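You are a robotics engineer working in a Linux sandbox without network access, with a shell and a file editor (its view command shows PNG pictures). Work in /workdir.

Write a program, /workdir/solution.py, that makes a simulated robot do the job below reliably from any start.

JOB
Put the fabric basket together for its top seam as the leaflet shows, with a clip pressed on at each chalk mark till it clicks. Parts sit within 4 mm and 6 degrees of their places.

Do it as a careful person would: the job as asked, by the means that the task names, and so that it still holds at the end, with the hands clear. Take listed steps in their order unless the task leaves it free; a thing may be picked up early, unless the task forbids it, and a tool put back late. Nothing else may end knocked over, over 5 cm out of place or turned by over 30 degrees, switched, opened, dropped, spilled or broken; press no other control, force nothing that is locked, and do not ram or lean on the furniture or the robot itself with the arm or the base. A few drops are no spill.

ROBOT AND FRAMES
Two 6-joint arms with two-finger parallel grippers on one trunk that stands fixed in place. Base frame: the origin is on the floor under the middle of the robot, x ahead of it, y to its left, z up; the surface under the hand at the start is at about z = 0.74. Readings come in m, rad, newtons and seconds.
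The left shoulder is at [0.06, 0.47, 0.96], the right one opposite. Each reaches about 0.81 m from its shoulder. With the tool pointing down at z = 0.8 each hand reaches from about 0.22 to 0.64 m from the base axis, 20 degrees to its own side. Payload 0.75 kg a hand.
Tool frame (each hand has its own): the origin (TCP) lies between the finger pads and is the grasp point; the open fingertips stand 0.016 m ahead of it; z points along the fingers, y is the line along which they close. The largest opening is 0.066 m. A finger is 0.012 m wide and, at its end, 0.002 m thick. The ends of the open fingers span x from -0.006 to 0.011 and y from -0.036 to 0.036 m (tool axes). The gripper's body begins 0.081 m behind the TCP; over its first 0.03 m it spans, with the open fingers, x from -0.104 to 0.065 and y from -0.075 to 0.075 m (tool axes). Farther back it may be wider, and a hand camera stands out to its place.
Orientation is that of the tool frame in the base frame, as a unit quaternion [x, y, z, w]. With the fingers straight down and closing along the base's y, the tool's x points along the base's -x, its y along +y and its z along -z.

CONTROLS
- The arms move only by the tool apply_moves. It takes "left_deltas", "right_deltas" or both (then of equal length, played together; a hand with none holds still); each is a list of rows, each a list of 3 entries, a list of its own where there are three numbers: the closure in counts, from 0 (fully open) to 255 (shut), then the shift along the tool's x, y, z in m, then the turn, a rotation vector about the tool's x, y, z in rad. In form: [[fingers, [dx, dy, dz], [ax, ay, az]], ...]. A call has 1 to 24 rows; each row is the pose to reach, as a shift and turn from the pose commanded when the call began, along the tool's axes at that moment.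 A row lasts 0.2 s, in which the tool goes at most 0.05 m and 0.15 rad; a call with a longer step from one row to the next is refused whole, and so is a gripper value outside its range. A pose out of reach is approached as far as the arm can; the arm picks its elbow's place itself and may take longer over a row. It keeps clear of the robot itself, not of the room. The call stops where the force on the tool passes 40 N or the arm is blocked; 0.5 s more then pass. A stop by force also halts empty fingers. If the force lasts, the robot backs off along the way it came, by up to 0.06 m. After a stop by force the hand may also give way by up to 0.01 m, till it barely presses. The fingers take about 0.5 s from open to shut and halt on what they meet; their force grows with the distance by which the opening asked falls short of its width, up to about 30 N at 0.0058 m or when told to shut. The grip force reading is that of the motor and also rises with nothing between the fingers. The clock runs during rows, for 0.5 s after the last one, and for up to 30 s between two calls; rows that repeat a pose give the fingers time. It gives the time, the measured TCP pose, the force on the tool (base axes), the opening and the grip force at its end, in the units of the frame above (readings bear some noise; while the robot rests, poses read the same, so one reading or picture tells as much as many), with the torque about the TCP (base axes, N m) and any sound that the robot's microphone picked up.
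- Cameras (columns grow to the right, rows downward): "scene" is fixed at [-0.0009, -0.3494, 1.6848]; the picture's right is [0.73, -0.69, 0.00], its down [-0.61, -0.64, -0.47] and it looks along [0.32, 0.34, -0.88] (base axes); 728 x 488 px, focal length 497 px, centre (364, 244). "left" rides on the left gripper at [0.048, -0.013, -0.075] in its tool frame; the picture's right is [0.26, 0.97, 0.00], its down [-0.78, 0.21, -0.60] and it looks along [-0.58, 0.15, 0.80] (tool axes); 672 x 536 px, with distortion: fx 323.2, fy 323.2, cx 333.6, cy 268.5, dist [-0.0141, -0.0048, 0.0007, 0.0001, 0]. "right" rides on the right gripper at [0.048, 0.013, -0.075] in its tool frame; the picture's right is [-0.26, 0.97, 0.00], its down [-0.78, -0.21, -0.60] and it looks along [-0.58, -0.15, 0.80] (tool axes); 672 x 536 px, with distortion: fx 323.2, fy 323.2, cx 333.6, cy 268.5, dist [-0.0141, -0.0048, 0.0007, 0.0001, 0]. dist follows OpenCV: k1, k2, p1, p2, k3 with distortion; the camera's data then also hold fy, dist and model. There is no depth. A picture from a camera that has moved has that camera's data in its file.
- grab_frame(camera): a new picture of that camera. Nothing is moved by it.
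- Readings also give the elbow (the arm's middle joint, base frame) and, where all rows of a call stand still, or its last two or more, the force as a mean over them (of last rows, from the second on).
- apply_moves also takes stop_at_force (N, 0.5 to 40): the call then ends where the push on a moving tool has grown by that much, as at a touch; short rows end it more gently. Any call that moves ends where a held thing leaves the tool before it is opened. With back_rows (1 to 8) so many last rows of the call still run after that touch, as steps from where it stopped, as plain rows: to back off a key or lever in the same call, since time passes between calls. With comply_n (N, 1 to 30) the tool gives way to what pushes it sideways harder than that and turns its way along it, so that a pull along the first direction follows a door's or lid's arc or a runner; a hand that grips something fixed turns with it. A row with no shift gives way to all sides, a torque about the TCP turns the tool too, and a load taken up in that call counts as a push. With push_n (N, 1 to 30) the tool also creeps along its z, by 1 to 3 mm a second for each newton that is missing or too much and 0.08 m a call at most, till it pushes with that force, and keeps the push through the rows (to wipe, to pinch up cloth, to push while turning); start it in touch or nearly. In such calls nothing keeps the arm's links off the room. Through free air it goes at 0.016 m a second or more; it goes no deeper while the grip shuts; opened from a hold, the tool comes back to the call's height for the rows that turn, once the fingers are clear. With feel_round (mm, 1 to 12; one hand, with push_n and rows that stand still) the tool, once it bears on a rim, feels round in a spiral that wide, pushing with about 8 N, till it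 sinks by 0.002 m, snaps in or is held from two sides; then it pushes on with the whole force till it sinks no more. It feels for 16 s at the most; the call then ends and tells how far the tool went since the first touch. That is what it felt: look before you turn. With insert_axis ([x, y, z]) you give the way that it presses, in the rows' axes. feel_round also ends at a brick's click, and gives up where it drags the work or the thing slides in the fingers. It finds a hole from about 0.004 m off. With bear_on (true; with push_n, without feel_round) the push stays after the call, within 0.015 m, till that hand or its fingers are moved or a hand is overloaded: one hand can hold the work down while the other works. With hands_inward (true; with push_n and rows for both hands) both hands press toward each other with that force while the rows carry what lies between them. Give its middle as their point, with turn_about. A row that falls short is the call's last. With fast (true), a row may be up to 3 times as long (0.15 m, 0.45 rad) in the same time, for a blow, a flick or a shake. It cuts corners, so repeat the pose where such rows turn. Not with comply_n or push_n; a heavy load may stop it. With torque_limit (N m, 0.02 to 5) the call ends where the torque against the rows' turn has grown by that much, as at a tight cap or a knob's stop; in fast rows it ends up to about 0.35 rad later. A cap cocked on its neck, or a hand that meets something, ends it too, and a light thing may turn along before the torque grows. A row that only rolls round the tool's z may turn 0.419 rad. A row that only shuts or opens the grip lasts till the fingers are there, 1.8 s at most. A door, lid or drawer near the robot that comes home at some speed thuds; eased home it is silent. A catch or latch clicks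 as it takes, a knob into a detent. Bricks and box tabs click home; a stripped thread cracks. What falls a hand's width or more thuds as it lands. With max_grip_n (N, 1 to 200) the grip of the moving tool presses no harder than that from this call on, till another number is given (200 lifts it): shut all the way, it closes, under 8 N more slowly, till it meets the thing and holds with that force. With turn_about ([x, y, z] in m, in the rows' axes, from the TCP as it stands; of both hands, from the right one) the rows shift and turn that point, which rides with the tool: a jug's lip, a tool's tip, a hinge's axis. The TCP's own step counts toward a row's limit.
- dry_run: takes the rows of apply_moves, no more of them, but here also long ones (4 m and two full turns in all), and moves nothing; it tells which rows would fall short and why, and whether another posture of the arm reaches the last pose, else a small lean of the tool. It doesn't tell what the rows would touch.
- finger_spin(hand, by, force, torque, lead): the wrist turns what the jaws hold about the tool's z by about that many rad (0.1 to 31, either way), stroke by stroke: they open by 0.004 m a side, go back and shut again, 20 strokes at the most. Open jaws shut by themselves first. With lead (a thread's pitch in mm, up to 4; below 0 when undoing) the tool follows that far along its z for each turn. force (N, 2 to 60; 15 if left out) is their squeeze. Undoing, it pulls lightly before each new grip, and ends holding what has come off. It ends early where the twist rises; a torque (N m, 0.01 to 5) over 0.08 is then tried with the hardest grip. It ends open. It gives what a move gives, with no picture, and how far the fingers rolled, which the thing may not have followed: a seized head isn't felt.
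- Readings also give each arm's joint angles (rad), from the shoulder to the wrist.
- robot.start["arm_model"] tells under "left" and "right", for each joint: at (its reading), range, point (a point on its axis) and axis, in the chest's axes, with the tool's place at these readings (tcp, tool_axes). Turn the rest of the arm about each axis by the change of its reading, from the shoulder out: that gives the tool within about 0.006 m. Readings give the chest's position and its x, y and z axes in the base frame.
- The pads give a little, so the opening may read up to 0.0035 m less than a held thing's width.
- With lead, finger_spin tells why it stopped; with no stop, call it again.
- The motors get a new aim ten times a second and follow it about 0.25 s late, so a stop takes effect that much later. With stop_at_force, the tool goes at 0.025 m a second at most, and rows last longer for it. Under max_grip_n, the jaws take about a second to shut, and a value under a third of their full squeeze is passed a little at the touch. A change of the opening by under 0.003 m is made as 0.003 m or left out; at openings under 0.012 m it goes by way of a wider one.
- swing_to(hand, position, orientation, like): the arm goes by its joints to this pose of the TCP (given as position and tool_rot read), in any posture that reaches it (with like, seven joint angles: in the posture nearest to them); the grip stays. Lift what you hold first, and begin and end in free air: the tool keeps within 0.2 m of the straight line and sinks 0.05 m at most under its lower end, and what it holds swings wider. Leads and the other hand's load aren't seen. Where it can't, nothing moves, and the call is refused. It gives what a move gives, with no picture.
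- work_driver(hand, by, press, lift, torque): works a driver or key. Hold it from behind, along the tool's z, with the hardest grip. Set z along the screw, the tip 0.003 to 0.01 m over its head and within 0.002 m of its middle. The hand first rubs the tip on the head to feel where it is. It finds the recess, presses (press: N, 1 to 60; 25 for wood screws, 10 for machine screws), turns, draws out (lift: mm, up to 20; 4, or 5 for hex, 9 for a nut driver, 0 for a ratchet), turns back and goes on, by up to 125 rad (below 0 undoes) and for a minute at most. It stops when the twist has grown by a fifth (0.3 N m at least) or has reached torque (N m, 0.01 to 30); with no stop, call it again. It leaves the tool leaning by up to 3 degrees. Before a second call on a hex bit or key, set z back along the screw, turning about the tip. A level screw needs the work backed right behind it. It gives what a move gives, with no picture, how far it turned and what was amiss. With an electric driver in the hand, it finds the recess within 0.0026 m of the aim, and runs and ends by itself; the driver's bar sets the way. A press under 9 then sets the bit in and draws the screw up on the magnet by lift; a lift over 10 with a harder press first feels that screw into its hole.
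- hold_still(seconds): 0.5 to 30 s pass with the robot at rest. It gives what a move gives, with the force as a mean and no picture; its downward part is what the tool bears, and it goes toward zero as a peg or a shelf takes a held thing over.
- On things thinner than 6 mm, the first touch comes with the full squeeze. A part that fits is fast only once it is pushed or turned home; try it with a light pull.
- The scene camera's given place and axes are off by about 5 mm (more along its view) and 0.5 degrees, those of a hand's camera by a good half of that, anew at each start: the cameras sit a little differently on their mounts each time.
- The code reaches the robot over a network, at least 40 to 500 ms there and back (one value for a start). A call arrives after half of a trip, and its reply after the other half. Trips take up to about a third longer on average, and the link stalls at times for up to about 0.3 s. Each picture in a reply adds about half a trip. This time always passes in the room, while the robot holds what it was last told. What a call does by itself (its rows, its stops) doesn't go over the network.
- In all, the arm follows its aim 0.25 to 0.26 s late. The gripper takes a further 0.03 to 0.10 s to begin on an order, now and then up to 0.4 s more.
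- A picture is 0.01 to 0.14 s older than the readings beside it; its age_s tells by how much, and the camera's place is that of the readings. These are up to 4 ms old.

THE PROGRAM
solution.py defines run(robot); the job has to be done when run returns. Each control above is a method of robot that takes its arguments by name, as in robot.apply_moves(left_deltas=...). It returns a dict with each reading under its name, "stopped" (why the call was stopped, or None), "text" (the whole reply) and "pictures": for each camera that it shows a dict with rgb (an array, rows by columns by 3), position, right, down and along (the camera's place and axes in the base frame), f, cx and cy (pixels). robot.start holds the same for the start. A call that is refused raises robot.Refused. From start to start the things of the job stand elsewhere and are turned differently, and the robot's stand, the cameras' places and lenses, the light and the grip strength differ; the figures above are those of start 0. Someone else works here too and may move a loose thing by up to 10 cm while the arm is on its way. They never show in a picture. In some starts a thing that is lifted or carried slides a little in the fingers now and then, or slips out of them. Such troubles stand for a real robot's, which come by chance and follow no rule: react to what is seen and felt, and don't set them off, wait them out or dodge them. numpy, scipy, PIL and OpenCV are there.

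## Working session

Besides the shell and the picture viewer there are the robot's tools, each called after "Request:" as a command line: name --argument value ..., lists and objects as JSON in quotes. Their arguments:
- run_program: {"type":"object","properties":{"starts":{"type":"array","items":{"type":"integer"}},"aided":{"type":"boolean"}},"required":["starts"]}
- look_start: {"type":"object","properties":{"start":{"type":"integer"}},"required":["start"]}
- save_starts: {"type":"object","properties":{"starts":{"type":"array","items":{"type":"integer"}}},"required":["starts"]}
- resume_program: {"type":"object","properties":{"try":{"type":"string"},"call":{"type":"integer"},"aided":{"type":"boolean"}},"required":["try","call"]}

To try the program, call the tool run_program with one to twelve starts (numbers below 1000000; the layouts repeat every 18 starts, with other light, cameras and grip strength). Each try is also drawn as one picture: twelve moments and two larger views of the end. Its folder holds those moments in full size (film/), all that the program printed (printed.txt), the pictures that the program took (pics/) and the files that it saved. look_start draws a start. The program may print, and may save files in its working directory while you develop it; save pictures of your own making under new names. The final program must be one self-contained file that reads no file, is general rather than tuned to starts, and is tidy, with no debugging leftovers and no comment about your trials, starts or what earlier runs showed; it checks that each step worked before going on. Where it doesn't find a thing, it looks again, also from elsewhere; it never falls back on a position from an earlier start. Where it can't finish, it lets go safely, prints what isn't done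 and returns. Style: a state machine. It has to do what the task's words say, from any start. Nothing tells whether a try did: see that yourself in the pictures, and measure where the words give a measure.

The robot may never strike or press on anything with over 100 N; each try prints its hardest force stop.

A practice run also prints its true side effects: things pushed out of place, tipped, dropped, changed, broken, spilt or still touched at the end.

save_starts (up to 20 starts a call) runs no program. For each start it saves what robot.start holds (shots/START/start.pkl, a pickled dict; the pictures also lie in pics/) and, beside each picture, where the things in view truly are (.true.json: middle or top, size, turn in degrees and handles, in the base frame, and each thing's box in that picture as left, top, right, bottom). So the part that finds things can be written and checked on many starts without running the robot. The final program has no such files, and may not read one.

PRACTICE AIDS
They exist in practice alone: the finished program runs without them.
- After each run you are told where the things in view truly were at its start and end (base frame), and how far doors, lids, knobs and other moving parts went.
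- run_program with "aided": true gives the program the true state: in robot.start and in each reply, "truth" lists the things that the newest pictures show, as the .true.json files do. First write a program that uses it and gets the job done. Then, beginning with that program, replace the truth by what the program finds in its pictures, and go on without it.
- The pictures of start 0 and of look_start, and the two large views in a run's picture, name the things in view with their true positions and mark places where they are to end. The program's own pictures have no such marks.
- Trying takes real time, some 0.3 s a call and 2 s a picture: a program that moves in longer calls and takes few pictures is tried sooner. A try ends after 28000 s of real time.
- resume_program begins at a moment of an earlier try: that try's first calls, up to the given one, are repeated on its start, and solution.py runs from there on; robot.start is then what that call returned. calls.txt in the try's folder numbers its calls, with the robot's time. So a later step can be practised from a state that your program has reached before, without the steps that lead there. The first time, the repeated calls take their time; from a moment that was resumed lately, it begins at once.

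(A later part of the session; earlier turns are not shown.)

```bash
cd /workdir; cat dev/l.sh dev/t50.py dev/lib.py dev/mk.py dev/base0.py 2>/dev/null | head -220
```

```text
#!/bin/bash
# l.sh RUN A B [grep -v pattern]
awk -v a=$2 -v b=$3 '{n=substr($1,2)+0} n>=a && n<=b' /workdir/runs/$1/log.txt | grep -v "${4:-stroke}" | sed 's/  */ /g; s/\[ /[/g' | cut -c1-${W:-150}
exec(open('/workdir/dev/lib.py').read())
import time
job=load_job('026_start0',409); arm=job.right; spot=job.scene.spots[0]
clip=Clip('on its side',flat(0.33319,-0.19133,0.748,rad(96)))
t=time.time(); hold,way=job.clip_plan(clip.pose,spot); print(pv(hold),pv(way),slope(hold),slope(clip.pose*hold),time.time()-t)
ob=job.scene.obstacles(arm,spot)
for a in ('upright','on its side'):
    t=time.time(); r=job.rest_for(hold,a,ob,spot); print(a,r and pv(r),time.time()-t)
print(np.round(np.array(job.free_places(spot))[:25]*1000), pp(job.bench), pp(job.place['rack']))
import json, glob, pickle, sys, os, time
for _f in sorted(glob.glob('/workdir/src/*.py')): exec(compile(open(_f).read(), _f, 'exec'))
np.set_printoptions(precision=2, suppress=True, linewidth=220)
sys.path.insert(0,'/workdir/dev')
from mont import mont
def load(f):
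    p = json.load(open(f.replace('.png', '.json'))); p['rgb'] = cv2.imread(f)[:, :, ::-1].copy(); return p
def draw(shot, fit, k=2, crop=True, pad=25):
    im = cv2.resize(shot.rgb[:, :, ::-1].astype(np.uint8), None, fx=k, fy=k, interpolation=cv2.INTER_CUBIC)
    fits = fit if isinstance(fit, list) else [fit]; allp=[]
    for f in fits:
        if not hasattr(f, 'debug'): continue
        now, goal, good = f.debug[:3]; allp.append(now)
        for a, g in zip(now, good):
            cv2.circle(im, tuple(((a + 0.5) * k * 16 - 8).astype(int).tolist()), 18, (0, 255, 0) if g else (255, 0, 255), -1, cv2.LINE_AA, 4)
    if crop and allp:
        now=np.vstack(allp); lo = np.maximum((now.min(0) - pad) * k, 0).astype(int); hi = ((now.max(0) + pad) * k).astype(int)
        im = im[lo[1]:hi[1], lo[0]:hi[0]]
    return im
def tile(ims, out='/workdir/v/a.png', cols=3, size=(620,500), rot=True):
    o=[]
    for i in ims:
        s=min(size[0]/i.shape[1],size[1]/i.shape[0]); o.append(cv2.resize(i,None,fx=s,fy=s,interpolation=cv2.INTER_AREA if s<1 else cv2.INTER_CUBIC))
    mont(o,out,cols,1.0,rot)
def things(s):
    T={}
    for c in ['scene','left','right']:
        for t in json.load(open(f'/workdir/shots/{s}/pics/000_{c}.true.json'))['things']: T[(t['name'],tuple(t['centre']))]=t
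    return list(T.values())
def true_pose(t): return flat(t['centre'][0],t['centre'][1],t['foot_top_z'][0],rad(t['yaw']))
def pp(T): return f"{T.p*1000} yaw {np.degrees(T.yaw):.1f} lean {np.degrees(T.R[:2,2])}"
def mounted(f, side, mt, gap=0.066):
    p=load(f); sh=Shot(p); tool=sh.read*camera_mount(side).inv(); sh.camera=tool*mt; hide_fingers(sh,tool,gap); return sh
def best_fit(shot,model,T,prior=(0.015,)*3+(0.04,)*3,others=()):
    return fit_outline(shot,model,T,prior,(30,14,6),others=others)
def refine(make,x,steps,shots,its=3):
    x=np.array(x,float)
    def cost(x,keep=False):
        m=make(*x); c=[]
        for s in shots:
            f=fit_outline(s[0],m,s[1],(0.03,)*3+(0.1,)*3,reaches=())
            c.append(np.mean(np.minimum(f.debug[4]**2,2.5)))
            if keep: s[1]=f.pose
        return np.mean(c)
    cost(x,True); c0=cost(x,True); print(c0)
    for it in range(its):
        for i,st in enumerate(steps):
            if not st: continue
            e=np.eye(len(x))[i]*st; a,b=cost(x-e),cost(x+e); cur=a+b-2*c0
            t=np.clip((a-b)/(2*cur),-2,2) if cur>0 else np.sign(a-b)
            c=cost(x+t*e)
            if c<c0: x=x+t*e; c0=c
        c0=cost(x,True); print(x,c0,flush=True)
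    return x
def undraw(f):
    d,P=pickle.load(open(f,'rb')); sh=Shot.__new__(Shot); sh.__dict__=d; sh.rgb,sh.free=[(cv2.imdecode(x,-1) if x.ndim==1 else x).astype(np.float32) for x in (sh.rgb,sh.free)]; sh.camera=Pose(*d['camera'])
    return sh,[Pose(*p) for p in P]
def rectify(shot,T,xr,yr,z,k=16,plane='xy',grid=5):
    xs=np.arange(xr[0],xr[1],1/k); ys=np.arange(yr[1],yr[0],-1/k); X,Y=np.meshgrid(xs,ys); Z=np.full_like(X,z)
    P=np.stack({'xy':[X,Y,Z],'xz':[X,Z,Y],'yz':[Z,X,Y]}[plane],-1)/1000
    at=shot.project(T(P)).astype(np.float32)
    im=cv2.remap(shot.rgb[:,:,::-1].astype(np.uint8),at,None,cv2.INTER_CUBIC); im=((im/255.)**0.75*255).astype(np.uint8)
    for x in range(int(np.ceil(xr[0])),int(xr[1])):
        u=int((x-xr[0])*k); cv2.line(im,(u,0),(u,12 if x%grid==0 else 5),(0,255,255))
        if x%grid==0: cv2.putText(im,str(x),(u-10,26),0,0.4,(0,255,255)); 
    for y in range(int(np.ceil(yr[0])),int(yr[1])):
        v=int((yr[1]-y)*k); cv2.line(im,(0,v),(12 if y%grid==0 else 5,v),(0,255,255))
        if y%grid==0: cv2.putText(im,str(y),(14,v+4),0,0.4,(0,255,255))
    for x in range(int(np.ceil(xr[0])),int(xr[1])):
        for y in range(int(np.ceil(yr[0])),int(yr[1])):
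            if x%grid==0 and y%grid==0: cv2.circle(im,(int((x-xr[0])*k),int((yr[1]-y)*k)),1,(0,255,255),-1)
    return im

OFF={'right':rad([0,-0.24,0.82,-1.88,0.15,-1.91]),'left':rad([0,0.2,-0.3,-1.4,-1.24,-0.45])}
def calibrated(f,gap=0.066):
    side='left' if 'left' in f else 'right'
    mt=Pose(*pickle.load(open('/workdir/dev/mount.pkl','rb'))[0,side])
    sh=Shot(load(f)); tool=sh.read*camera_mount(side).inv(); tool=pose_at(side,joints_for(side,tool)+OFF[side]); sh.camera=tool*mt; hide_fingers(sh,tool,gap); return sh

def log(*a): print(*a)
def pv(T): return f"{T.p*1000} rot {np.degrees(turn_of(T.R))}"
def scatter(x,y,c=None,title='',size=(420,300),xr=None,yr=None):
    im=np.full((size[1],size[0],3),255,np.uint8); xr=xr or (min(x),max(x)); yr=yr or (min(y),max(y))
    f=lambda a,b:(int(30+(a-xr[0])/(xr[1]-xr[0]+1e-12)*(size[0]-40)),int(size[1]-20-(b-yr[0])/(yr[1]-yr[0]+1e-12)*(size[1]-40)))
    for r,ax in ((xr,0),(yr,1)):
        st=10**np.floor(np.log10((r[1]-r[0])/2.5+1e-12)); st*=[k for k in (1,2,5,10) if (r[1]-r[0])/(st*k)<9][0]
        for v in np.arange(np.ceil(r[0]/st)*st,r[1],st):
            a,b=(f(v,yr[0]),f(v,yr[1])) if ax==0 else (f(xr[0],v),f(xr[1],v)); cv2.line(im,a,b,(120,)*3 if abs(v)<1e-9 else (225,)*3); cv2.putText(im,f'{v:g}'[:6],(a[0]-8,a[1]+14) if ax==0 else (0,a[1]+4),0,0.35,(0,0,0))
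    c=np.zeros(len(x)) if c is None else np.array(c,float); col=cv2.applyColorMap((255*(c-c.min())/(np.ptp(c)+1e-12)).astype(np.uint8)[:,None],cv2.COLORMAP_JET)[:,0]
    for a,b,k in zip(x,y,col): cv2.circle(im,f(a,b),2,(k*0.85).tolist(),-1)
    cv2.putText(im,title,(40,14),0,0.45,(0,0,0)); return im
def load_job(run,call):
    src=open('/workdir/dev/xlib.py').read(); a=src.index('def thaw'); b=src.index('def checkpoint'); DEV={'robot':None}
    g=globals(); g['DEV']=DEV; exec(src[a:b],g)
    j,state=pickle.load(open(sorted(glob.glob(f'/workdir/runs/{run}/c{call:04d}_*.ck'))[0],'rb')); job=thaw(j[0])
    job.scene=object.__new__(Scene); job.scene.__dict__.update(thaw(j[1])); job.scene.arms=[job.left,job.right]; job.left.scene=job.right.scene=job.scene; job.place=job.scene.place
    return job
def pv(T): return f"{T.p*1000} rot {np.degrees(turn_of(T.R))}"
#!/usr/bin/env python3
"""mk.py [final] | [resume RUN CALL [STATE]] [extra.py]"""
import sys, glob, re, ast
a=sys.argv[1:]; src=''.join(open(f).read() for f in sorted(glob.glob('/workdir/src/*.py')))
if a[:1]==['final']:
    src=''.join(l for l in src.splitlines(True) if not l.rstrip().endswith('#D'))
else:
    src=src.replace("    job, state = Job(robot), 'survey'\n",'')
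    src+=open('/workdir/dev/xlib.py').read()
    for f in a:
        if f.endswith('.py'): src+=open(f).read()
    a=[x for x in a if not x.endswith('.py')]
    if a[:1]==['resume']:
        f=sorted(glob.glob(f'/workdir/runs/{a[1]}/c{int(a[2]):04d}_*.ck'))[0]; print(f)
        src+=f"\nRESUME=({open(f,'rb').read()!r},{int(a[2])},{(a[3] if len(a)>3 else None)!r})\n"
ast.parse(src); open('/workdir/solution.py','w').write(src); print(src.count('\n'),'lines')
import numpy as np, cv2, pickle, time
from scipy.spatial.transform import Rotation as Rot
np.set_printoptions(precision=4, suppress=True, linewidth=200)
DOWN = np.diag([-1.0, 1.0, -1.0])
def rz(a): return Rot.from_euler('z', a).as_matrix()
def ry(a): return Rot.from_euler('y', a).as_matrix()
def rx(a): return Rot.from_euler('x', a).as_matrix()
D = np.radians
class Arm:
    def __init__(s, robot, side):
        s.robot, s.side = robot, side
        s.read(robot.start); s.cp, s.cR = s.p.copy(), s.R.copy(); s.grip = 0
    def read(s, r):
        s.r = r
        s.p = np.array(r[s.side + '_position']); s.R = Rot.from_quat(r[s.side + '_tool_rot']).as_matrix()
        s.f = np.array(r[s.side + '_wrist_force']); s.gap = r[s.side + '_finger_gap']
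    def go(s, p=None, R=None, grip=None, step=0.045, hold=0, **kw):
        p = s.cp if p is None else np.array(p, float); R = s.cR if R is None else R
        if grip is not None: s.grip = grip
        while True:
            d = s.cR.T @ (p - s.cp); a = Rot.from_matrix(s.cR.T @ R).as_rotvec()
            n = max(1, int(np.ceil(max(np.linalg.norm(d) / step, np.linalg.norm(a) / 0.14))))
            m = min(n, 24 - hold)
            rows = [[s.grip, (d * (i + 1) / n).tolist(), (a * (i + 1) / n).tolist()] for i in range(m)]
            if m == n: rows += [rows[-1]] * hold
            r = s.robot.apply_moves(**{s.side + '_deltas': rows}, **kw)
            s.cp = s.cp + s.cR @ d * m / n; s.cR = s.cR @ Rot.from_rotvec(a * m / n).as_matrix()
            s.read(r)
            if r['stopped']: print('STOPPED', r['stopped']); return r
            if m == n: return r
    def show(s, tag=''):
        print(tag, s.side, 't', s.r['time_s'], 'cmd', s.cp, 'meas-cmd mm', (s.p - s.cp) * 1000, 'rot', np.degrees(Rot.from_matrix(s.R @ s.cR.T).as_rotvec()), 'f', s.f, 'gap', s.gap, 'q', s.r[s.side + '_joint angles'])
def ik(side, p, R):
    sg = 1 if side == 'right' else -1
    w = np.array(p) - 0.1997 * R[:, 2] - np.array([0.06, -0.47 * sg, 0.96])
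    q1 = np.arctan2(w[1], w[0]); r = np.hypot(w[0], w[1]); d = np.hypot(r, w[2])
    L1, L2, off = np.hypot(0.0596, 0.3), 0.3, np.arctan2(0.0596, 0.3)
    if d > L1 + L2: return None, d
    bend = np.arccos((d * d - L1 * L1 - L2 * L2) / (2 * L1 * L2))
    q2 = np.arctan2(r, w[2]) - np.arctan2(L2 * np.sin(bend), L1 + L2 * np.cos(bend)) - off
    q4 = bend + off
    M = (rz(q1) @ ry(q2 + q4 - np.pi / 2)).T @ R @ np.array([[0, 0, -1], [0, 1, 0], [1, 0, 0.]])
    q5, q6, q7 = Rot.from_matrix(M).as_euler('XYX')
    return np.array([q1 * sg, q2, 0, q4, q5 * sg, q6, q7 * sg]), d
CAM = {'right': (np.array([0.048, 0.013, -0.075]), np.array([-0.58, -0.15, 0.8])), 'left': (np.array([0.048, -0.013, -0.075]), np.array([-0.58, 0.15, 0.8]))}
def view(A, P, dist, yaw=0, tilt=0, via=True):
    Rm = rz(D(yaw)) @ ry(D(tilt)) @ DOWN
    c, al = CAM[A.side]
    al = al + np.array([0.2, 0, 0.15]); al /= np.linalg.norm(al)
    p = np.array(P) - Rm @ (c + al * dist)
    q, d = ik(A.side, p, Rm)
    if d > 0.59 or abs(q[6]) > 3: print('unreachable', p, d, q); return
    A.go(p, Rm); A.show(); return A.robot.grab_frame(camera=A.side)
def fk(side, q):
    sg = 1 if side == 'right' else -1
    A = rz(q[0] * sg); B = A @ ry(q[1]); C = A @ ry(q[1] + q[3] - np.pi / 2)
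    w = np.array([0.06, -0.47 * sg, 0.96]) + B @ [0.0596, 0, 0.3] + C @ [0.3, 0, 0]
    R = C @ rx(q[4] * sg) @ ry(q[5]) @ rx(q[6] * sg) @ np.array([[0, 0, -1], [0, 1, 0], [1, 0, 0.]]).T
    return w + 0.1997 * R[:, 2], R
def truth(r, name):
    return [(t['centre'], t['yaw'], t['tilt']) for t in r.get('truth', []) if t['name'] == name]
```

```bash
cd /workdir; cat src/b_vision.py
```

```text
# ---------------------------------------------------------------- pictures

def ramp(x, low, high):
    return np.clip((x - low) / (high - low), 0, 1)


class Shot:
    """A picture with its camera model and soft colour classes."""

    def __init__(self, picture, camera=None, balance=(1, 1, 1)):
        self.rgb = picture['rgb'] * np.array(balance, np.float32)
        self.h, self.w = self.rgb.shape[:2]
        u, _, v = np.linalg.svd(np.column_stack([picture[k] for k in ('right', 'down', 'along')]))
        self.read = Pose(picture['position'], u @ v)
        self.camera = camera or self.read
        self.f = np.array([picture['f'], picture.get('fy', picture['f'])])
        self.c = np.array([picture['cx'], picture['cy']]) - 0.5
        self.dist = np.array(picture.get('dist', np.zeros(5)), float)
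        self.free = np.ones((self.h, self.w), np.float32)
        self.maps = {}

    def distort(self, x):
        k1, k2, p1, p2, k3 = self.dist
        a, b = x[..., 0], x[..., 1]
        r2 = np.minimum(a * a + b * b, 4.0)
        k = 1 + r2 * (k1 + r2 * (k2 + r2 * k3))
        return np.stack([a * k + 2 * p1 * a * b + p2 * (r2 + 2 * a * a),
                         b * k + p1 * (r2 + 2 * b * b) + 2 * p2 * a * b], -1)

    def project(self, points):
        x = (points - self.camera.p) @ self.camera.R
        return self.distort(x[..., :2] / np.maximum(x[..., 2:], 1e-3)) * self.f + self.c

    def rays(self, pixels):
        seen = (np.asarray(pixels, float) - self.c) / self.f
        x = seen.copy()
        for _ in range(4):
            x += seen - self.distort(x)
        return unit(np.concatenate([x, np.ones_like(x[..., :1])], -1) @ self.camera.R.T)

    def on_level(self, pixels, z):
        d = self.rays(pixels)
        return self.camera.p + d * (z - self.camera.p[2]) / np.minimum(d[..., 2:], -1e-3)

    def sample(self, image, pixels):
        at = np.asarray(pixels, np.float32)
        rows = at.reshape(-1, at.shape[-2] if at.ndim > 2 else 1, 2)
        got = cv2.remap(image, rows, None, cv2.INTER_LINEAR, borderMode=cv2.BORDER_CONSTANT)
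        return got.reshape(at.shape[:-1] + image.shape[2:])

    def uncovered(self, things):
        """The part of the picture that neither the fingers nor some things hide."""
        free = self.free.copy()
        for model, pose in things:
            for at in np.clip(self.project(pose(model.corners)), -2000, 2000):
                cv2.fillConvexPoly(free, cv2.convexHull(np.round(at).astype(np.int32)), 0)
        return free

    def colour(self, name):
        if name not in self.maps:
            r, g, b = cv2.split(cv2.GaussianBlur(self.rgb, (0, 0), 0.7))
            top = np.maximum(np.maximum(r, g), b) + 8
            if name == 'red':
                m = ramp((r - g) / top, 0.16, 0.3) * ramp((g - b) / np.maximum(r - b, 1), 0.5, 0.3)
            elif name == 'deep red':
                m = self.colour('red') * ramp((r - g) / top, 0.15, 0.45)
            elif name == 'lit red':
                m = (r - g) / 100
            elif name == 'pink':
                m = ramp((r + b - 2 * g) / top, -0.02, 0.2)
            elif name == 'green':
                m = ramp((g - r) / top, 0.02, 0.2) * ramp((g - b) / top, 0.06, 0.17)
            elif name == 'stripes':
                level = np.log(r + 15)
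                slope = np.hypot(cv2.Sobel(level, -1, 1, 0), cv2.Sobel(level, -1, 0, 1))
                busy = cv2.medianBlur(np.clip(400 * slope, 0, 255).astype(np.uint8), 11)
                m = ramp(busy, 32.0, 70.0) * ramp(cv2.GaussianBlur((r - b) / top, (0, 0), 2), 0.27, 0.17)
            elif name == 'felt':
                m = ramp((r - b) / top, 0.2, 0.05) * ramp(g / np.percentile(g[self.free > 0], 70), 0.85, 0.65)
            elif name == 'cool':
                m = ramp((r - g) / top, 0.4, 0.0)
            elif name == 'warm':
                m = ramp((r - b) / top, 0.0, 0.4)
            elif name == 'grey':
                m = ramp((top - 8 - np.minimum(np.minimum(r, g), b)) / top, 0.35, 0.12)
            elif name == 'light':
                m = np.log(g + 12) / 1.2
            self.maps[name] = m.astype(np.float32)
        return self.maps[name]


CORNERS = np.array([[x, y, z] for x in (-0.5, 0.5) for y in (-0.5, 0.5) for z in (0, 1)])
BOX_EDGES = np.array([(a, b) for a in range(8) for b in range(a) if a ^ b in (1, 2, 4)])


class Model:
    """A rigid thing made of blocks (given in mm), with the outline samples that a camera may see of it."""

    def __init__(self, spacing=4.0):
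        self.spacing = spacing
        self.blocks, self.rows = [], []

    def block(self, low, high, kind, rounding=0.0, outline='xyz', margin=0.0, spacing=None, place=Pose()):
        low, high, r = np.minimum(low, high), np.maximum(low, high), rounding
        self.blocks.append((place((low + high) / 2) / 1000, (high - low) / 2000, place.R, kind))
        for axis in ['xyz'.index(a) for a in outline]:
            i, j = (axis + 1) % 3, (axis + 2) % 3
            for si in (-1, 1):
                for sj in (-1, 1):
                    a = np.zeros(3)
                    a[i] = high[i] - r if si > 0 else low[i] + r
                    a[j] = high[j] - r if sj > 0 else low[j] + r
                    b = a.copy()
                    a[axis], b[axis] = low[axis] + r + margin, high[axis] - r - margin
                    self.edge(place(a), place(b), si * place.R[:, i], sj * place.R[:, j], r, kind, spacing)
        return self

    def edge(self, a, b, n1, n2, r, kind, spacing=None):
        """An edge between faces with the normals n1 and n2, rounded with radius r about a-b."""
        a, b = np.array(a, float), np.array(b, float)
        n = max(1, int(round(np.linalg.norm(b - a) / (spacing or self.spacing))))
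        for s in (np.arange(n) + 0.5) / n:
            self.rows.append(((a + s * (b - a)) / 1000, unit(b - a), n1, n2, r / 1000, kind))

    def done(self):
        self.P, self.T, self.N1, self.N2, self.r, self.of = (np.array(c) for c in zip(*self.rows))
        self.middle, self.half, self.axes, self.kind = (np.array(c) for c in zip(*self.blocks))
        self.corners = self.middle[:, None] + ((2 * CORNERS - [0, 0, 1]) * self.half[:, None]) @ self.axes.transpose(0, 2, 1)
        self.bounds = np.array([self.corners.min((0, 1)), self.corners.max((0, 1))])
        return self

    def hit(self, origin, d):
        """Distance to, and kind of, the first block along each ray."""
        start = np.einsum('bi,bij->bj', origin - self.middle, self.axes)
        way = (d @ self.axes).transpose(1, 0, 2)
        inv = 1 / np.where(np.abs(way) < 1e-9, 1e-9, way)
        t1, t2 = (-self.half - start) * inv, (self.half - start) * inv
        near, far = np.minimum(t1, t2).max(2), np.maximum(t1, t2).min(2)
        near = np.where((near < far) & (near > 0), near, np.inf)
        first = near.argmin(1)
        depth = near[np.arange(len(d)), first]
        return depth, np.where(np.isfinite(depth), self.kind[first], '')

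    def depth_in(self, points):
        """How deep each point lies in the model; outside, minus its distance."""
        d = np.abs(((points[None] - self.middle[:, None]) @ self.axes)) - self.half[:, None]
        return -(np.linalg.norm(np.maximum(d, 0), axis=2) + np.minimum(d.max(2), 0)).min(0)


# What tells the inner side of an outline from its outer side: a colour class and its sign.
CONTRAST = {('red', ''): ('red', 1), ('red', 'cloth'): ('cool', -1), ('red', 'gap'): ('light', 1),
            ('chalk', 'red'): ('cool', 1), ('chalk', 'rim'): ('cool', 1), ('rim', ''): ('lit red', 1),
            ('cloth', ''): (None, 0), ('cloth', 'red'): ('cool', 1),
            ('cloth', 'gap'): ('light', 1), ('tab', 'red'): ('cool', 1), ('green', ''): ('green', 1),
            ('card', ''): (None, 0), ('card', 'red'): ('cool', 1), ('card', 'wood'): ('warm', -1),
            ('card', 'gap'): ('light', 1), ('card', 'felt'): ('light', 1),
            ('strap', ''): ('pink', 1), ('strap', 'red'): (None, 0),
            ('wood', 'felt'): ('warm', 1), ('felt', 'wood'): ('warm', -1)}


def outline(shot, model, pose, others=()):
    """The visible outline samples: model points, picture places, outward normals, contrasts."""
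    eye = pose.inv()(shot.camera.p)
    view = unit(model.P - eye)
    rim = (view * model.N1).sum(1) * (view * model.N2).sum(1) < 0
    T, r, of = model.T[rim], model.r[rim], model.of[rim]
    out = unit(np.cross(T, view[rim]))
    out *= np.sign((out * (model.N1 + model.N2)[rim]).sum(1))[:, None]
    P = model.P[rim] + r[:, None] * out
    if len(P) == 0:
        return P, P[:, :2], P[:, :2], []
    at = shot.project(pose(P))
    along = shot.project(pose(P + 0.001 * T)) - at
    normal = unit(along[:, ::-1] * [1, -1])
    normal *= np.sign((normal * (shot.project(pose(P + 0.001 * out)) - at)).sum(1))[:, None]
    depth = np.linalg.norm(P - eye, axis=1)
    keep = (shot.sample(shot.free, at) > 0.99) & (np.linalg.norm(along, axis=1) > 0.05 / depth)
    keep &= (pose(P) - shot.camera.p) @ shot.camera.R[:, 2] > 0.02
    P, of, at, normal, depth, out, r = (x[keep] for x in (P, of, at, normal, depth, out, r))
    sides = []
    for offset in (-0.0003 + 0 * r, 0.0004 + 0.42 * r + 0.002 * depth):
        rays = unit(pose(P + offset[:, None] * out) - shot.camera.p)
        best, kind = np.full(len(P), np.inf), np.full(len(P), '', 'U8')
        for thing, place in ((model, pose),) + tuple(others):
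            t, k = thing.hit(place.inv()(shot.camera.p), rays @ place.R)
            kind, best = np.where(t < best, k, kind), np.minimum(t, best)
        sides.append((best, kind))
    (near, inner), (beside, outer) = sides
    rules = [CONTRAST.get((a, b), CONTRAST.get((a, '')) if a != b else None) for a, b in zip(of, outer)]
    keep = (inner == of) & (near > depth - 0.02) & (beside > depth - 0.004)
    keep &= np.array([x is not None for x in rules], bool)
    return P[keep], at[keep], normal[keep], [x for x, k in zip(rules, keep) if k]


def edge_scores(shot, at, normal, rules, reach):
    """Along each sample's normal, in half pixels: the offsets, how well an edge fits there, and the colours."""
    s = np.arange(-reach - 3, reach + 3.25, 0.5)
    tangent = normal[:, ::-1] * [1, -1]
    lines = [at[:, None] + s[None, :, None] * normal[:, None] + k * tangent[:, None] for k in (-1, 0, 1)]
    rgb = sum(shot.sample(shot.rgb, x) for x in lines) / 3
    a, b = rgb[:, 5:-7], rgb[:, 7:-5]
    change = np.linalg.norm(b - a, axis=2) / (0.5 * (a + b).max(2) + 25)
    score = np.tanh(4 * change) + 0.3 * np.minimum(change, 1)
    for name in {r[0] for r in rules} - {None}:
        rows = np.array([r[0] == name for r in rules])
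        sign = np.array([r[1] for r in rules])[rows, None]
        m = sum(shot.sample(shot.colour(name), x[rows]) for x in lines) / 3
        drop = sign * (m[:, 2:-10] + m[:, 4:-8] - m[:, 8:-4] - m[:, 10:-2]) / 2
        score[rows] = score[rows] * 0.6 * ramp(drop, -0.15, 0.3) + 0.5 * ramp(drop, 0, 0.9)
    return s[6:-6], score * (shot.sample(shot.free, lines[1])[:, 6:-6] > 0.99), rgb


def find_edges(shot, at, normal, rules, reach):
    """For each sample, the offset of the best edge along its normal, and how clear that edge is."""
    s, score, rgb = edge_scores(shot, at, normal, rules, reach)
    best = (score * np.exp(-0.5 * (s / (1.2 * reach)) ** 2)).argmax(1)
    rows = np.arange(len(at))
    clear = score[rows, best] * (best > 0) * (best < len(s) - 1)
    window = rgb[rows[:, None], best[:, None] + np.arange(13)]
    across = unit(window[:, 9:12].mean(1) - window[:, 1:4].mean(1))
    slope = np.maximum((np.diff(window, axis=1) * across[:, None]).sum(2), 0) ** 2 + 1e-6
    place = (np.arange(12) - 5.5) / 2
    offset = np.zeros(len(at))
    for _ in range(3):
        weight = slope * np.exp(-0.5 * ((place - offset[:, None]) / 1.3) ** 2)
        offset = (weight * place).sum(1) / weight.sum(1)
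    return s[best] + offset, clear


def best_shift(s, score, J, middle, spread):
    """The small move that puts the most samples on edges at once, by a narrowing random search."""
    chance = np.random.default_rng(0)
    cover = np.linalg.inv(J.T @ J / len(J) / (0.4 * s[-1]) ** 2 + np.diag(spread ** -2))
    x, rows = np.zeros(6), np.arange(len(J))
    for _ in range(9):
        tries = x + chance.standard_normal((500, 6)) @ np.linalg.cholesky(cover).T
        tries[0] = x
        blur = np.clip(0.35 * np.sqrt(((J @ cover) * J).sum(1).mean()), 0.5, 4)
        wide = cv2.dilate(score, np.ones((1, 2 * int(blur) + 1)))
        soft = np.pad(cv2.GaussianBlur(wide, (0, 1), blur, sigmaY=0.1), ((0, 0), (1, 1)))
        cells = np.clip(np.round(2 * (tries @ J.T - s[0])).astype(int) + 1, 0, len(s) + 1)
        merit = 0.6 * soft[rows, cells].sum(1) - 0.5 * (((tries - middle) / spread) ** 2).sum(1)
        elite = tries[np.argsort(-merit)[:20]]
        x = 0.5 * (elite[0] + elite.mean(0))
        cover = 0.2 * cover + 0.8 * (elite - x).T @ (elite - x) / len(elite)
    return x


class Fit:
    """A fitted pose, with the share and number of the outline samples that lie on edges."""

    def __init__(self, pose, share=0.0, count=0):
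        self.pose, self.share, self.count = pose, share, count

    def merit(self):
        """The samples that lie on edges, less twice those that don't."""
        return self.count * (3 - 2 / self.share) if self.count else -np.inf


def fit_outline(shot, model, pose, spread, reaches=(14, 6), others=(), anchor=None, pivot=(0, 0, 0)):
    """Moves a model until its outline lies on the picture's edges.

    spread: how far it may plausibly lie from the anchor, along (m) and about (rad) its own axes at the pivot.
    reaches: the widths (pixels) of the searches before the fine fit.
    """
    centre, spread = Pose(pivot), np.array(spread, float)
    anchor = (anchor or pose) * centre
    result = Fit(pose)

    def slopes():
        now = shot.project(pose(P))
        ways = list(np.eye(3)) + [np.cross(e, P - centre.p) for e in np.eye(3)]
        off = (pose * centre).inv() * anchor
        return now, np.stack([((shot.project(pose(P + 1e-5 * d)) - now) * normal).sum(1) / 1e-5 for d in ways], 1), \
            np.r_[off.p, turn_of(off.R)]

    for stage, reach in enumerate(tuple(reaches) + (2.5, 2)):
        P, at, normal, rules = outline(shot, model, pose, others)
        if len(P) < 8:
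            return Fit(pose)
        if stage < len(reaches):
            s, score, _ = edge_scores(shot, at, normal, rules, reach)
            x = best_shift(s, score.astype(np.float32), *slopes()[1:], spread)
            pose = pose * centre * Pose(x[:3], turn(x[3:])) * centre.inv()
            continue
        offset, clear = find_edges(shot, at, normal, rules, reach)
        goal = at + offset[:, None] * normal
        trust = ramp(clear, 0.1, 0.5)
        for width in (2.0, 1.3, 0.9, 0.7):
            now, J, middle = slopes()
            miss = ((goal - now) * normal).sum(1)
            weight = trust / (1 + (miss / width) ** 2) ** 2 / (0.5 + width) ** 2
            x = np.linalg.solve(J.T @ (J * weight[:, None]) + np.diag(spread ** -2),
                                J.T @ (weight * miss) + middle / spread ** 2)
            pose = pose * centre * Pose(x[:3], turn(x[3:])) * centre.inv()
        good = (np.abs(miss) < 1.2) & (trust > 0.3)
        result = Fit(pose, good.mean(), int(good.sum()))
        result.debug = (now, goal, good, P, miss, normal)  #D
    return result


def box_sums(shot, images, size, places, level):
    """Sums of quarter-size images over the silhouettes of an upright box at many places (x, y, yaw), in m2."""
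    c = CORNERS * size
    cos, sin = np.cos(places[:, 2:]), np.sin(places[:, 2:])
    corners = np.stack([places[:, :1] + cos * c[:, 0] - sin * c[:, 1], places[:, 1:2] + sin * c[:, 0] + cos * c[:, 1],
                        level + c[:, 2] + 0 * cos], -1)
    depth = (corners - shot.camera.p) @ shot.camera.R[:, 2]
    at = (shot.project(corners) / 4).astype(np.float32)
    h, w = images[0].shape
    top, bottom = np.clip(at[..., 1].min(1), 0, h - 0.01), np.clip(at[..., 1].max(1), 0, h - 0.01)
    rows = top[:, None] + (bottom - top)[:, None] * np.linspace(0.04, 0.96, 12, dtype=np.float32)
    a, b = at[:, BOX_EDGES[:, 0], None], at[:, BOX_EDGES[:, 1], None]
    t = (rows[:, None] - a[..., 1]) / (b[..., 1] - a[..., 1] + 1e-4)
    x, crossed = a[..., 0] + t * (b[..., 0] - a[..., 0]), (t >= 0) & (t <= 1)
    left = np.clip(np.where(crossed, x, w).min(1), 0, w).round().astype(int)
    right = np.maximum(np.clip(np.where(crossed, x, 0).max(1), 0, w).round().astype(int), left)
    scale = (bottom - top) * (4 * depth.mean(1) / shot.f[0]) ** 2 * (depth.min(1) > 0.03)
    totals = [np.pad(image.cumsum(1), ((0, 0), (1, 0))) for image in images]
    return [(total[rows.astype(int), right] - total[rows.astype(int), left]).mean(1) * scale for total in totals]


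def search_box(shots, colour, size, level, around, reach, count=3):
    """The likeliest places of an upright box of some colour, within reach of a point."""
    size, halo = np.array(size), np.array([0.04, 0.04, 0.03])
    images = [[cv2.resize(m, None, fx=0.25, fy=0.25, interpolation=cv2.INTER_AREA)
               for m in (shot.colour(colour) * shot.free, shot.free)] for shot in shots]

    def merit(places):
        total = 0
        for shot, pair in zip(shots, images):
            inside, area = box_sums(shot, pair, size, places, level)
            wide, = box_sums(shot, pair[:1], size + halo, places, level - 0.015)
            total = total + inside - 0.4 * area - 0.5 * (wide - inside)
        return total

    def grid(xs, yaws):
        return np.stack(np.meshgrid(xs, xs, yaws), -1).reshape(-1, 3)

    places = grid(np.arange(-reach, reach + 0.01, 0.025), rad(np.arange(0, 180, 22.5))) + [around[0], around[1], 0]
    merits, found = merit(places), []
    for _ in range(count):
        best = places[merits.argmax()]
        merits[(np.hypot(*(places - best)[:, :2].T) < 0.06) & (np.abs(wrap(places[:, 2] - best[2], np.pi)) < 0.6)] = -1
        for step in (0.008, 0.003):
            near = best + grid(np.arange(-2, 3) * step, np.arange(-2, 3) * step * 15)
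            best = near[merit(near).argmax()]
        found.append(flat(best[0], best[1], level, best[2]))
    return found


class Patch:
    """The part of a picture around a point, as evidence for a green thing: 1 for, -1 against, 0 where it may be hidden."""

    def __init__(self, shot, point, per_mm, others=()):
        self.shot, self.point, self.half = shot, point, int(50 * per_mm)
        self.reach = int(27 * per_mm)
        distance = np.linalg.norm(point - shot.camera.p)
        self.step = shot.f[0] / ((point - shot.camera.p) @ shot.camera.R[:, 2]) / 1000 / per_mm
        self.centre = shot.project(point)
        cells = np.arange(-self.half, self.half + 1)
        at = self.centre + self.step * np.stack(np.meshgrid(cells, cells), -1)
        self.green, seen = shot.sample(shot.colour('green'), at), shot.sample(shot.free, at)
        rays = shot.rays(at[::3, ::3])
        for model, pose in others:
            depth, _ = model.hit(pose.inv()(shot.camera.p), rays.reshape(-1, 3) @ pose.R)
            level = shot.camera.p[2] + depth * rays[..., 2].ravel()
            hidden = ((depth < distance + 0.004) & (level > point[2] - 0.012)).reshape(rays.shape[:2])
            seen = seen * (1 - cv2.resize(cv2.dilate(hidden.astype(np.float32), np.ones((2, 2))), seen.shape))
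        self.evidence = (self.green - (1 - self.green) * seen).astype(np.float32)
        self.area = per_mm ** -2

    def silhouette(self, model, pose, half):
        mask = np.zeros((2 * half + 1,) * 2, np.uint8)
        for at in (self.shot.project(pose(model.corners)) - self.centre) / self.step + half:
            cv2.fillConvexPoly(mask, cv2.convexHull(np.round(8 * at).astype(np.int32)), 1, cv2.LINE_8, 3)
        return mask.astype(np.float32)

    def scores(self, model, poses, shifts, slack):
        """The evidence (mm2) inside the silhouette, for each pose and each shift of it; slack is in cells."""
        at = (self.shot.project(self.point + shifts) - self.centre) / self.step + self.half - self.reach
        sums = (cv2.matchTemplate(self.evidence, self.silhouette(model, pose, self.reach), cv2.TM_CCORR) for pose in poses)
        return self.area * np.array([self.shot.sample(cv2.dilate(s, np.ones((2 * slack + 1,) * 2)), at) for s in sums])

    def overlap(self, model, pose):
        """The share of the silhouette and of the green just around it on which both agree."""
        mask = self.silhouette(model, pose, self.half)
        near = cv2.dilate(mask, np.ones((self.reach // 3,) * 2))
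        both = (mask * self.green).sum()
        return both / ((mask * np.abs(self.evidence)).sum() + ((near - mask) * self.green).sum() + 30 / self.area)


def best_match(patches, model, poses, shifts, slack=0, bonus=0.0):
    """The pose, shifted, whose silhouettes agree best with all patches, and its number."""
    scores = sum(patch.scores(model, poses, shifts, slack) for patch in patches) + bonus
    i, j = np.unravel_index(scores.argmax(), scores.shape)
    return poses[i].shifted(shifts[j]), i


def lattice(reach, step, a=(1, 0, 0), b=(0, 1, 0)):
    s = np.arange(-reach, reach + step / 2, step)
    return (s[:, None, None] * a + s[None, :, None] * b).reshape(-1, 3)
```

```bash
cd /workdir; cat dev/xlib.py; W=170 dev/l.sh 030_start17 560 720 'stroke\|match' | head -70
```

```text
import pickle, time
np.set_printoptions(precision=2, suppress=True, linewidth=200)
def pp(T): return f"{T.p*1000} yaw {np.degrees(T.yaw):.1f} lean {np.degrees(T.R[:2,2])}"
def pv(T): return f"{T.p*1000} rot {np.degrees(turn_of(T.R))}"
class Counting:
    def __init__(s, robot, n=0): s.r, s.n, s.start, s.Refused, s.last = robot, n, robot.start, robot.Refused, robot.start
    def __getattr__(s, k):
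        f = getattr(s.r, k)
        def g(**a):
            s.n += 1; r = f(**a); s.last = r if 'time_s' in r else s.last
            if 'truth' in r and r.get('pictures'): DEV['truth'] = r['truth']
            if r.get('stopped') or r.get('heard'): log('   ##', r.get('stopped'), r.get('heard'))
            return r
        return g
DEV = {'robot': None, 'truth': [], 'n': 0, 'log': None}
def log(*a):
    if DEV['log'] is None: DEV['log'] = open('log.txt', 'w')
    print(f"[{DEV['robot'].n if DEV['robot'] else 0}]", *a, file=DEV['log'], flush=True)
def draw(shot, fits, name, k=1.5):
    im = cv2.resize(np.clip(shot.rgb[:, :, ::-1], 0, 255).astype(np.uint8), None, fx=k, fy=k, interpolation=cv2.INTER_CUBIC)
    for f in fits:
        if not hasattr(f, 'debug'): continue
        for a, g in zip(f.debug[0], f.debug[2]):
            cv2.circle(im, tuple(((a + 0.5) * k * 16 - 8).astype(int).tolist()), 16, (0, 255, 0) if g else (255, 0, 255), -1, cv2.LINE_AA, 4)
    n = DEV['robot'].n if DEV['robot'] else 0
    cv2.imwrite(f'd{n:04d}_{name}.jpg', im)
    d = dict(shot.__dict__, camera=(shot.camera.p, shot.camera.R), read=None, maps={}, rgb=cv2.imencode('.png', np.clip(shot.rgb, 0, 255).astype(np.uint8))[1], free=cv2.imencode('.png', shot.free.astype(np.uint8))[1])
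    d = {k: v for k, v in d.items() if not isinstance(v, Pose)}
    pickle.dump((d, [(f.pose.p, f.pose.R) for f in fits]), open(f'd{n:04d}_{name}.pkl', 'wb'))
def tell(*names):
    for t in DEV['truth']:
        if any(n in t['name'] for n in names): log('   TRUE', t['name'], t['centre'], t['yaw'], t['tilt'], t['foot_top_z'])
def freeze(x):
    if isinstance(x, Scene) and DEV.get('in_scene'): return ('@s',)
    for k, v in globals().items():
        if v is x and k.isupper() and not isinstance(x, (int, float, str, bool, type(None), tuple, np.ndarray)): return ('@g', k)
    if isinstance(x, Counting): return ('@r',)
    if isinstance(x, Shot): return None
    if type(x) is dict: return ('@d', [(freeze(k), freeze(v)) for k, v in x.items()])
    if type(x) in (list, tuple): return ('@l' if type(x) is list else '@t', [freeze(v) for v in x])
    if type(x).__name__ in globals() and hasattr(x, '__dict__') and type(x).__module__ == Pose.__module__: return ('@o', type(x).__name__, {k: freeze(v) for k, v in x.__dict__.items() if k not in ('reply', 'debug')})
    return x
def thaw(x):
    if type(x) is not tuple: return x
    if x[0] == '@g': return globals()[x[1]]
    if x[0] == '@r': return DEV['robot']
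    if x[0] == '@s': return None
    if x[0] == '@d': return {thaw(k): thaw(v) for k, v in x[1]}
    if x[0] in ('@l', '@t'): return (list if x[0] == '@l' else tuple)(thaw(v) for v in x[1])
    o = object.__new__(globals()[x[1]]); o.__dict__.update({k: thaw(v) for k, v in x[2].items()}); return o
def checkpoint(job, state):
    log('STATE', state, f"t={DEV['robot'].last.get('time_s',0):.0f}")
    pickle.dump(DEV.get('moves'), open('moves.pkl', 'wb'))
    DEV['in_scene'] = True; sc = freeze({k: v for k, v in job.scene.__dict__.items() if k != 'arms'})
    pickle.dump(((freeze(job), sc), state), open(f"c{DEV['robot'].n:04d}_{state}.ck", 'wb'))
RESUME = None
def dev_job(robot):
    if not RESUME:
        DEV['robot'] = Counting(robot); return Job(DEV['robot']), 'survey'
    DEV['robot'] = Counting(robot, RESUME[1]); j, state = pickle.loads(RESUME[0]); job = thaw(j[0])
    job.scene = object.__new__(Scene); job.scene.__dict__.update(thaw(j[1])); job.scene.arms = [job.left, job.right]; job.left.scene = job.right.scene = job.scene; job.place = job.scene.place
    for a in (job.left, job.right): a.take(robot.start); a.__dict__.setdefault('gentle', False)
    return job, RESUME[2] or state
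[560] STATE carry_clip t=1074
[561] in hand 0.88 51 [0.77 0.52 -0.55] rot [1.61 0.19 0.02]
[561] STATE rest_clip t=1074
[561] rest [369.73 -64.82 746.99] yaw 180.0 lean [-57.3 0. ] 20
[563] in hand 0.88 41 [0.35 0.24 -0.29] rot [0.37 0.1 -0.03]
[565] down [-0.08 0.93 0.2 ] [-1.9 -4.7 2.7]
[567] STATE take_clip t=1084
[572] clip on its side [351.73 -65.32 740. ] yaw -178.5 lean [0. 0.] 0.88
[572] grip [-12.02 0. 21.78] rot [166.3 -0. 68.88] 45 45
[576] before [346.73 -64.82 740. ] yaw -178.5 lean [-0. -0.] 0.80
[580] grasp [-12.02 0. 21.78] rot [166.3 -0. 68.88] [0.65 -0.89 -0.7 ] rot [0.32 0.21 -0.08] 0.0156
[581] STATE carry_clip t=1113
[582] in hand 0.79 29 [2.1 0.22 0.44] rot [0.44 -4.09 0.02]
[582] STATE rest_clip t=1113
[582] rest [401.72 -64.03 739.99] yaw 0.0 lean [0. 0.] 41
[585] in hand 0.78 27 [4.1 0.56 0.32] rot [1.25 -7.73 0.21]
[589] down [0.18 2.16 2.21] [-2.6 -4.3 4.7]
[591] STATE take_clip t=1133
[597] clip upright [397.22 -63.53 740. ] yaw 0.0 lean [0. 0.] 0.85
[597] grip [3. 0. 41.5] rot [0. 180. 0.] 0 0
[600] before [398.72 -62.03 740. ] yaw 0.0 lean [0. 0.] 0.88
[602] grasp [3. 0. 41.5] rot [0. 180. 0.] [0.79 -1.23 0.09] rot [0.33 -0.08 0.16] 0.011
[603] STATE carry_clip t=1162
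[604] in hand 0.89 53 [0.48 0.34 -0.61] rot [0.83 -3.39 0.1 ]
[604] STATE rest_clip t=1162
[604] rest [401.72 -64.03 739.99] yaw -165.0 lean [0. 0.] 3
[607] in hand 0.85 43 [0.85 0.16 1.64] rot [0.25 -3.43 0.15]
[611] down [-0.06 0.46 2.28] [0.5 -0.3 4.8]
[613] STATE take_clip t=1181
[619] clip upright [404.22 -64.03 740. ] yaw 9.0 lean [0. 0.] 0.87
[619] grip [3. 0. 41.5] rot [0. 180. 0.] 0 0
[622] before [404.72 -62.03 740. ] yaw 9.0 lean [0. 0.] 0.87
[626] grasp [3. 0. 41.5] rot [0. 180. 0.] [-0.96 -0.68 -0.86] rot [0.09 -0.35 -0.06] 0.011
[627] STATE carry_clip t=1212
[628] in hand 0.88 40 [2.48 0.28 0.93] rot [0.35 -3.63 -0.05]
[628] STATE rest_clip t=1212
[628] rest [401.72 -64.03 739.99] yaw -165.0 lean [0. 0.] 4
[631] in hand 0.84 45 [-0.39 0.22 0.6 ] rot [0.27 0.37 0. ]
[633] down [-0.84 1.07 1.25] [-1.3 -1.6 6.5]
[635] STATE take_clip t=1227
[641] clip upright [402.22 -64.03 740. ] yaw 9.0 lean [0. 0.] 0.88
[641] grip [-3. -0. 41.5] rot [180. -0. 0.] 0 0
[644] before [402.22 -62.03 740. ] yaw 9.0 lean [0. 0.] 0.84
[648] grasp [-3. -0. 41.5] rot [180. -0. 0.] [0.27 0.23 -0.66] rot [-0.11 0. 0.07] 0.011
[649] STATE carry_clip t=1260
[650] in hand 0.83 42 [-0.87 0.32 2.17] rot [0.4 3.66 0.05]
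[650] STATE rest_clip t=1260
[650] rest [401.72 -64.03 739.99] yaw 90.0 lean [0. 0.] 4
[653] in hand 0.87 47 [-0.06 0.12 -0.24] rot [0.78 -0.1 -0.05]
[656] down [-0.43 0.82 1.88] [0.3 -0.4 6.6]
[658] STATE take_clip t=1280
[663] clip upright [401.22 -62.53 740. ] yaw 90.0 lean [0. 0.] 0.86
[663] grip [3. 0. 41.5] rot [0. 180. 0.] 0 0
[666] before [401.72 -60.53 740. ] yaw 90.0 lean [0. 0.] 0.83
[668] grasp [3. 0. 41.5] rot [0. 180. 0.] [-0.04 0.47 -0.96] rot [0.17 0.07 -0.06] 0.011
[669] STATE carry_clip t=1303
[670] in hand 0.86 39 [1.83 -0.44 2.47] rot [-0.79 -7.58 -0.06]
[670] STATE rest_clip t=1303
[670] rest [401.72 -64.03 739.99] yaw -90.0 lean [0. 0.] 8
[673] in hand 0.86 45 [-0.37 0.29 -0.95] rot [-0.58 0.17 -0.09]
[675] down [0.31 0.88 3.54] [0.3 0.3 7.1]
[677] STATE take_clip t=1318
[682] clip upright [401.72 -62.03 740. ] yaw 88.5 lean [0. 0.] 0.86
[682] grip [3. 0. 41.5] rot [0. 180. 0.] 0 0
[685] before [402.22 -59.53 740. ] yaw 88.5 lean [0. 0.] 0.82
[687] grasp [3. 0. 41.5] rot [0. 180. 0.] [-0.6 -0.03 -2.11] rot [0.31 -0.2 0.09] 0.011
[688] STATE carry_clip t=1340
[689] in hand 0.85 33 [3.14 -0.44 3.17] rot [-0.53 -7.52 0.01]
[689] STATE rest_clip t=1340
[689] rest [401.72 -64.03 739.99] yaw -90.0 lean [0. 0.] 8
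```

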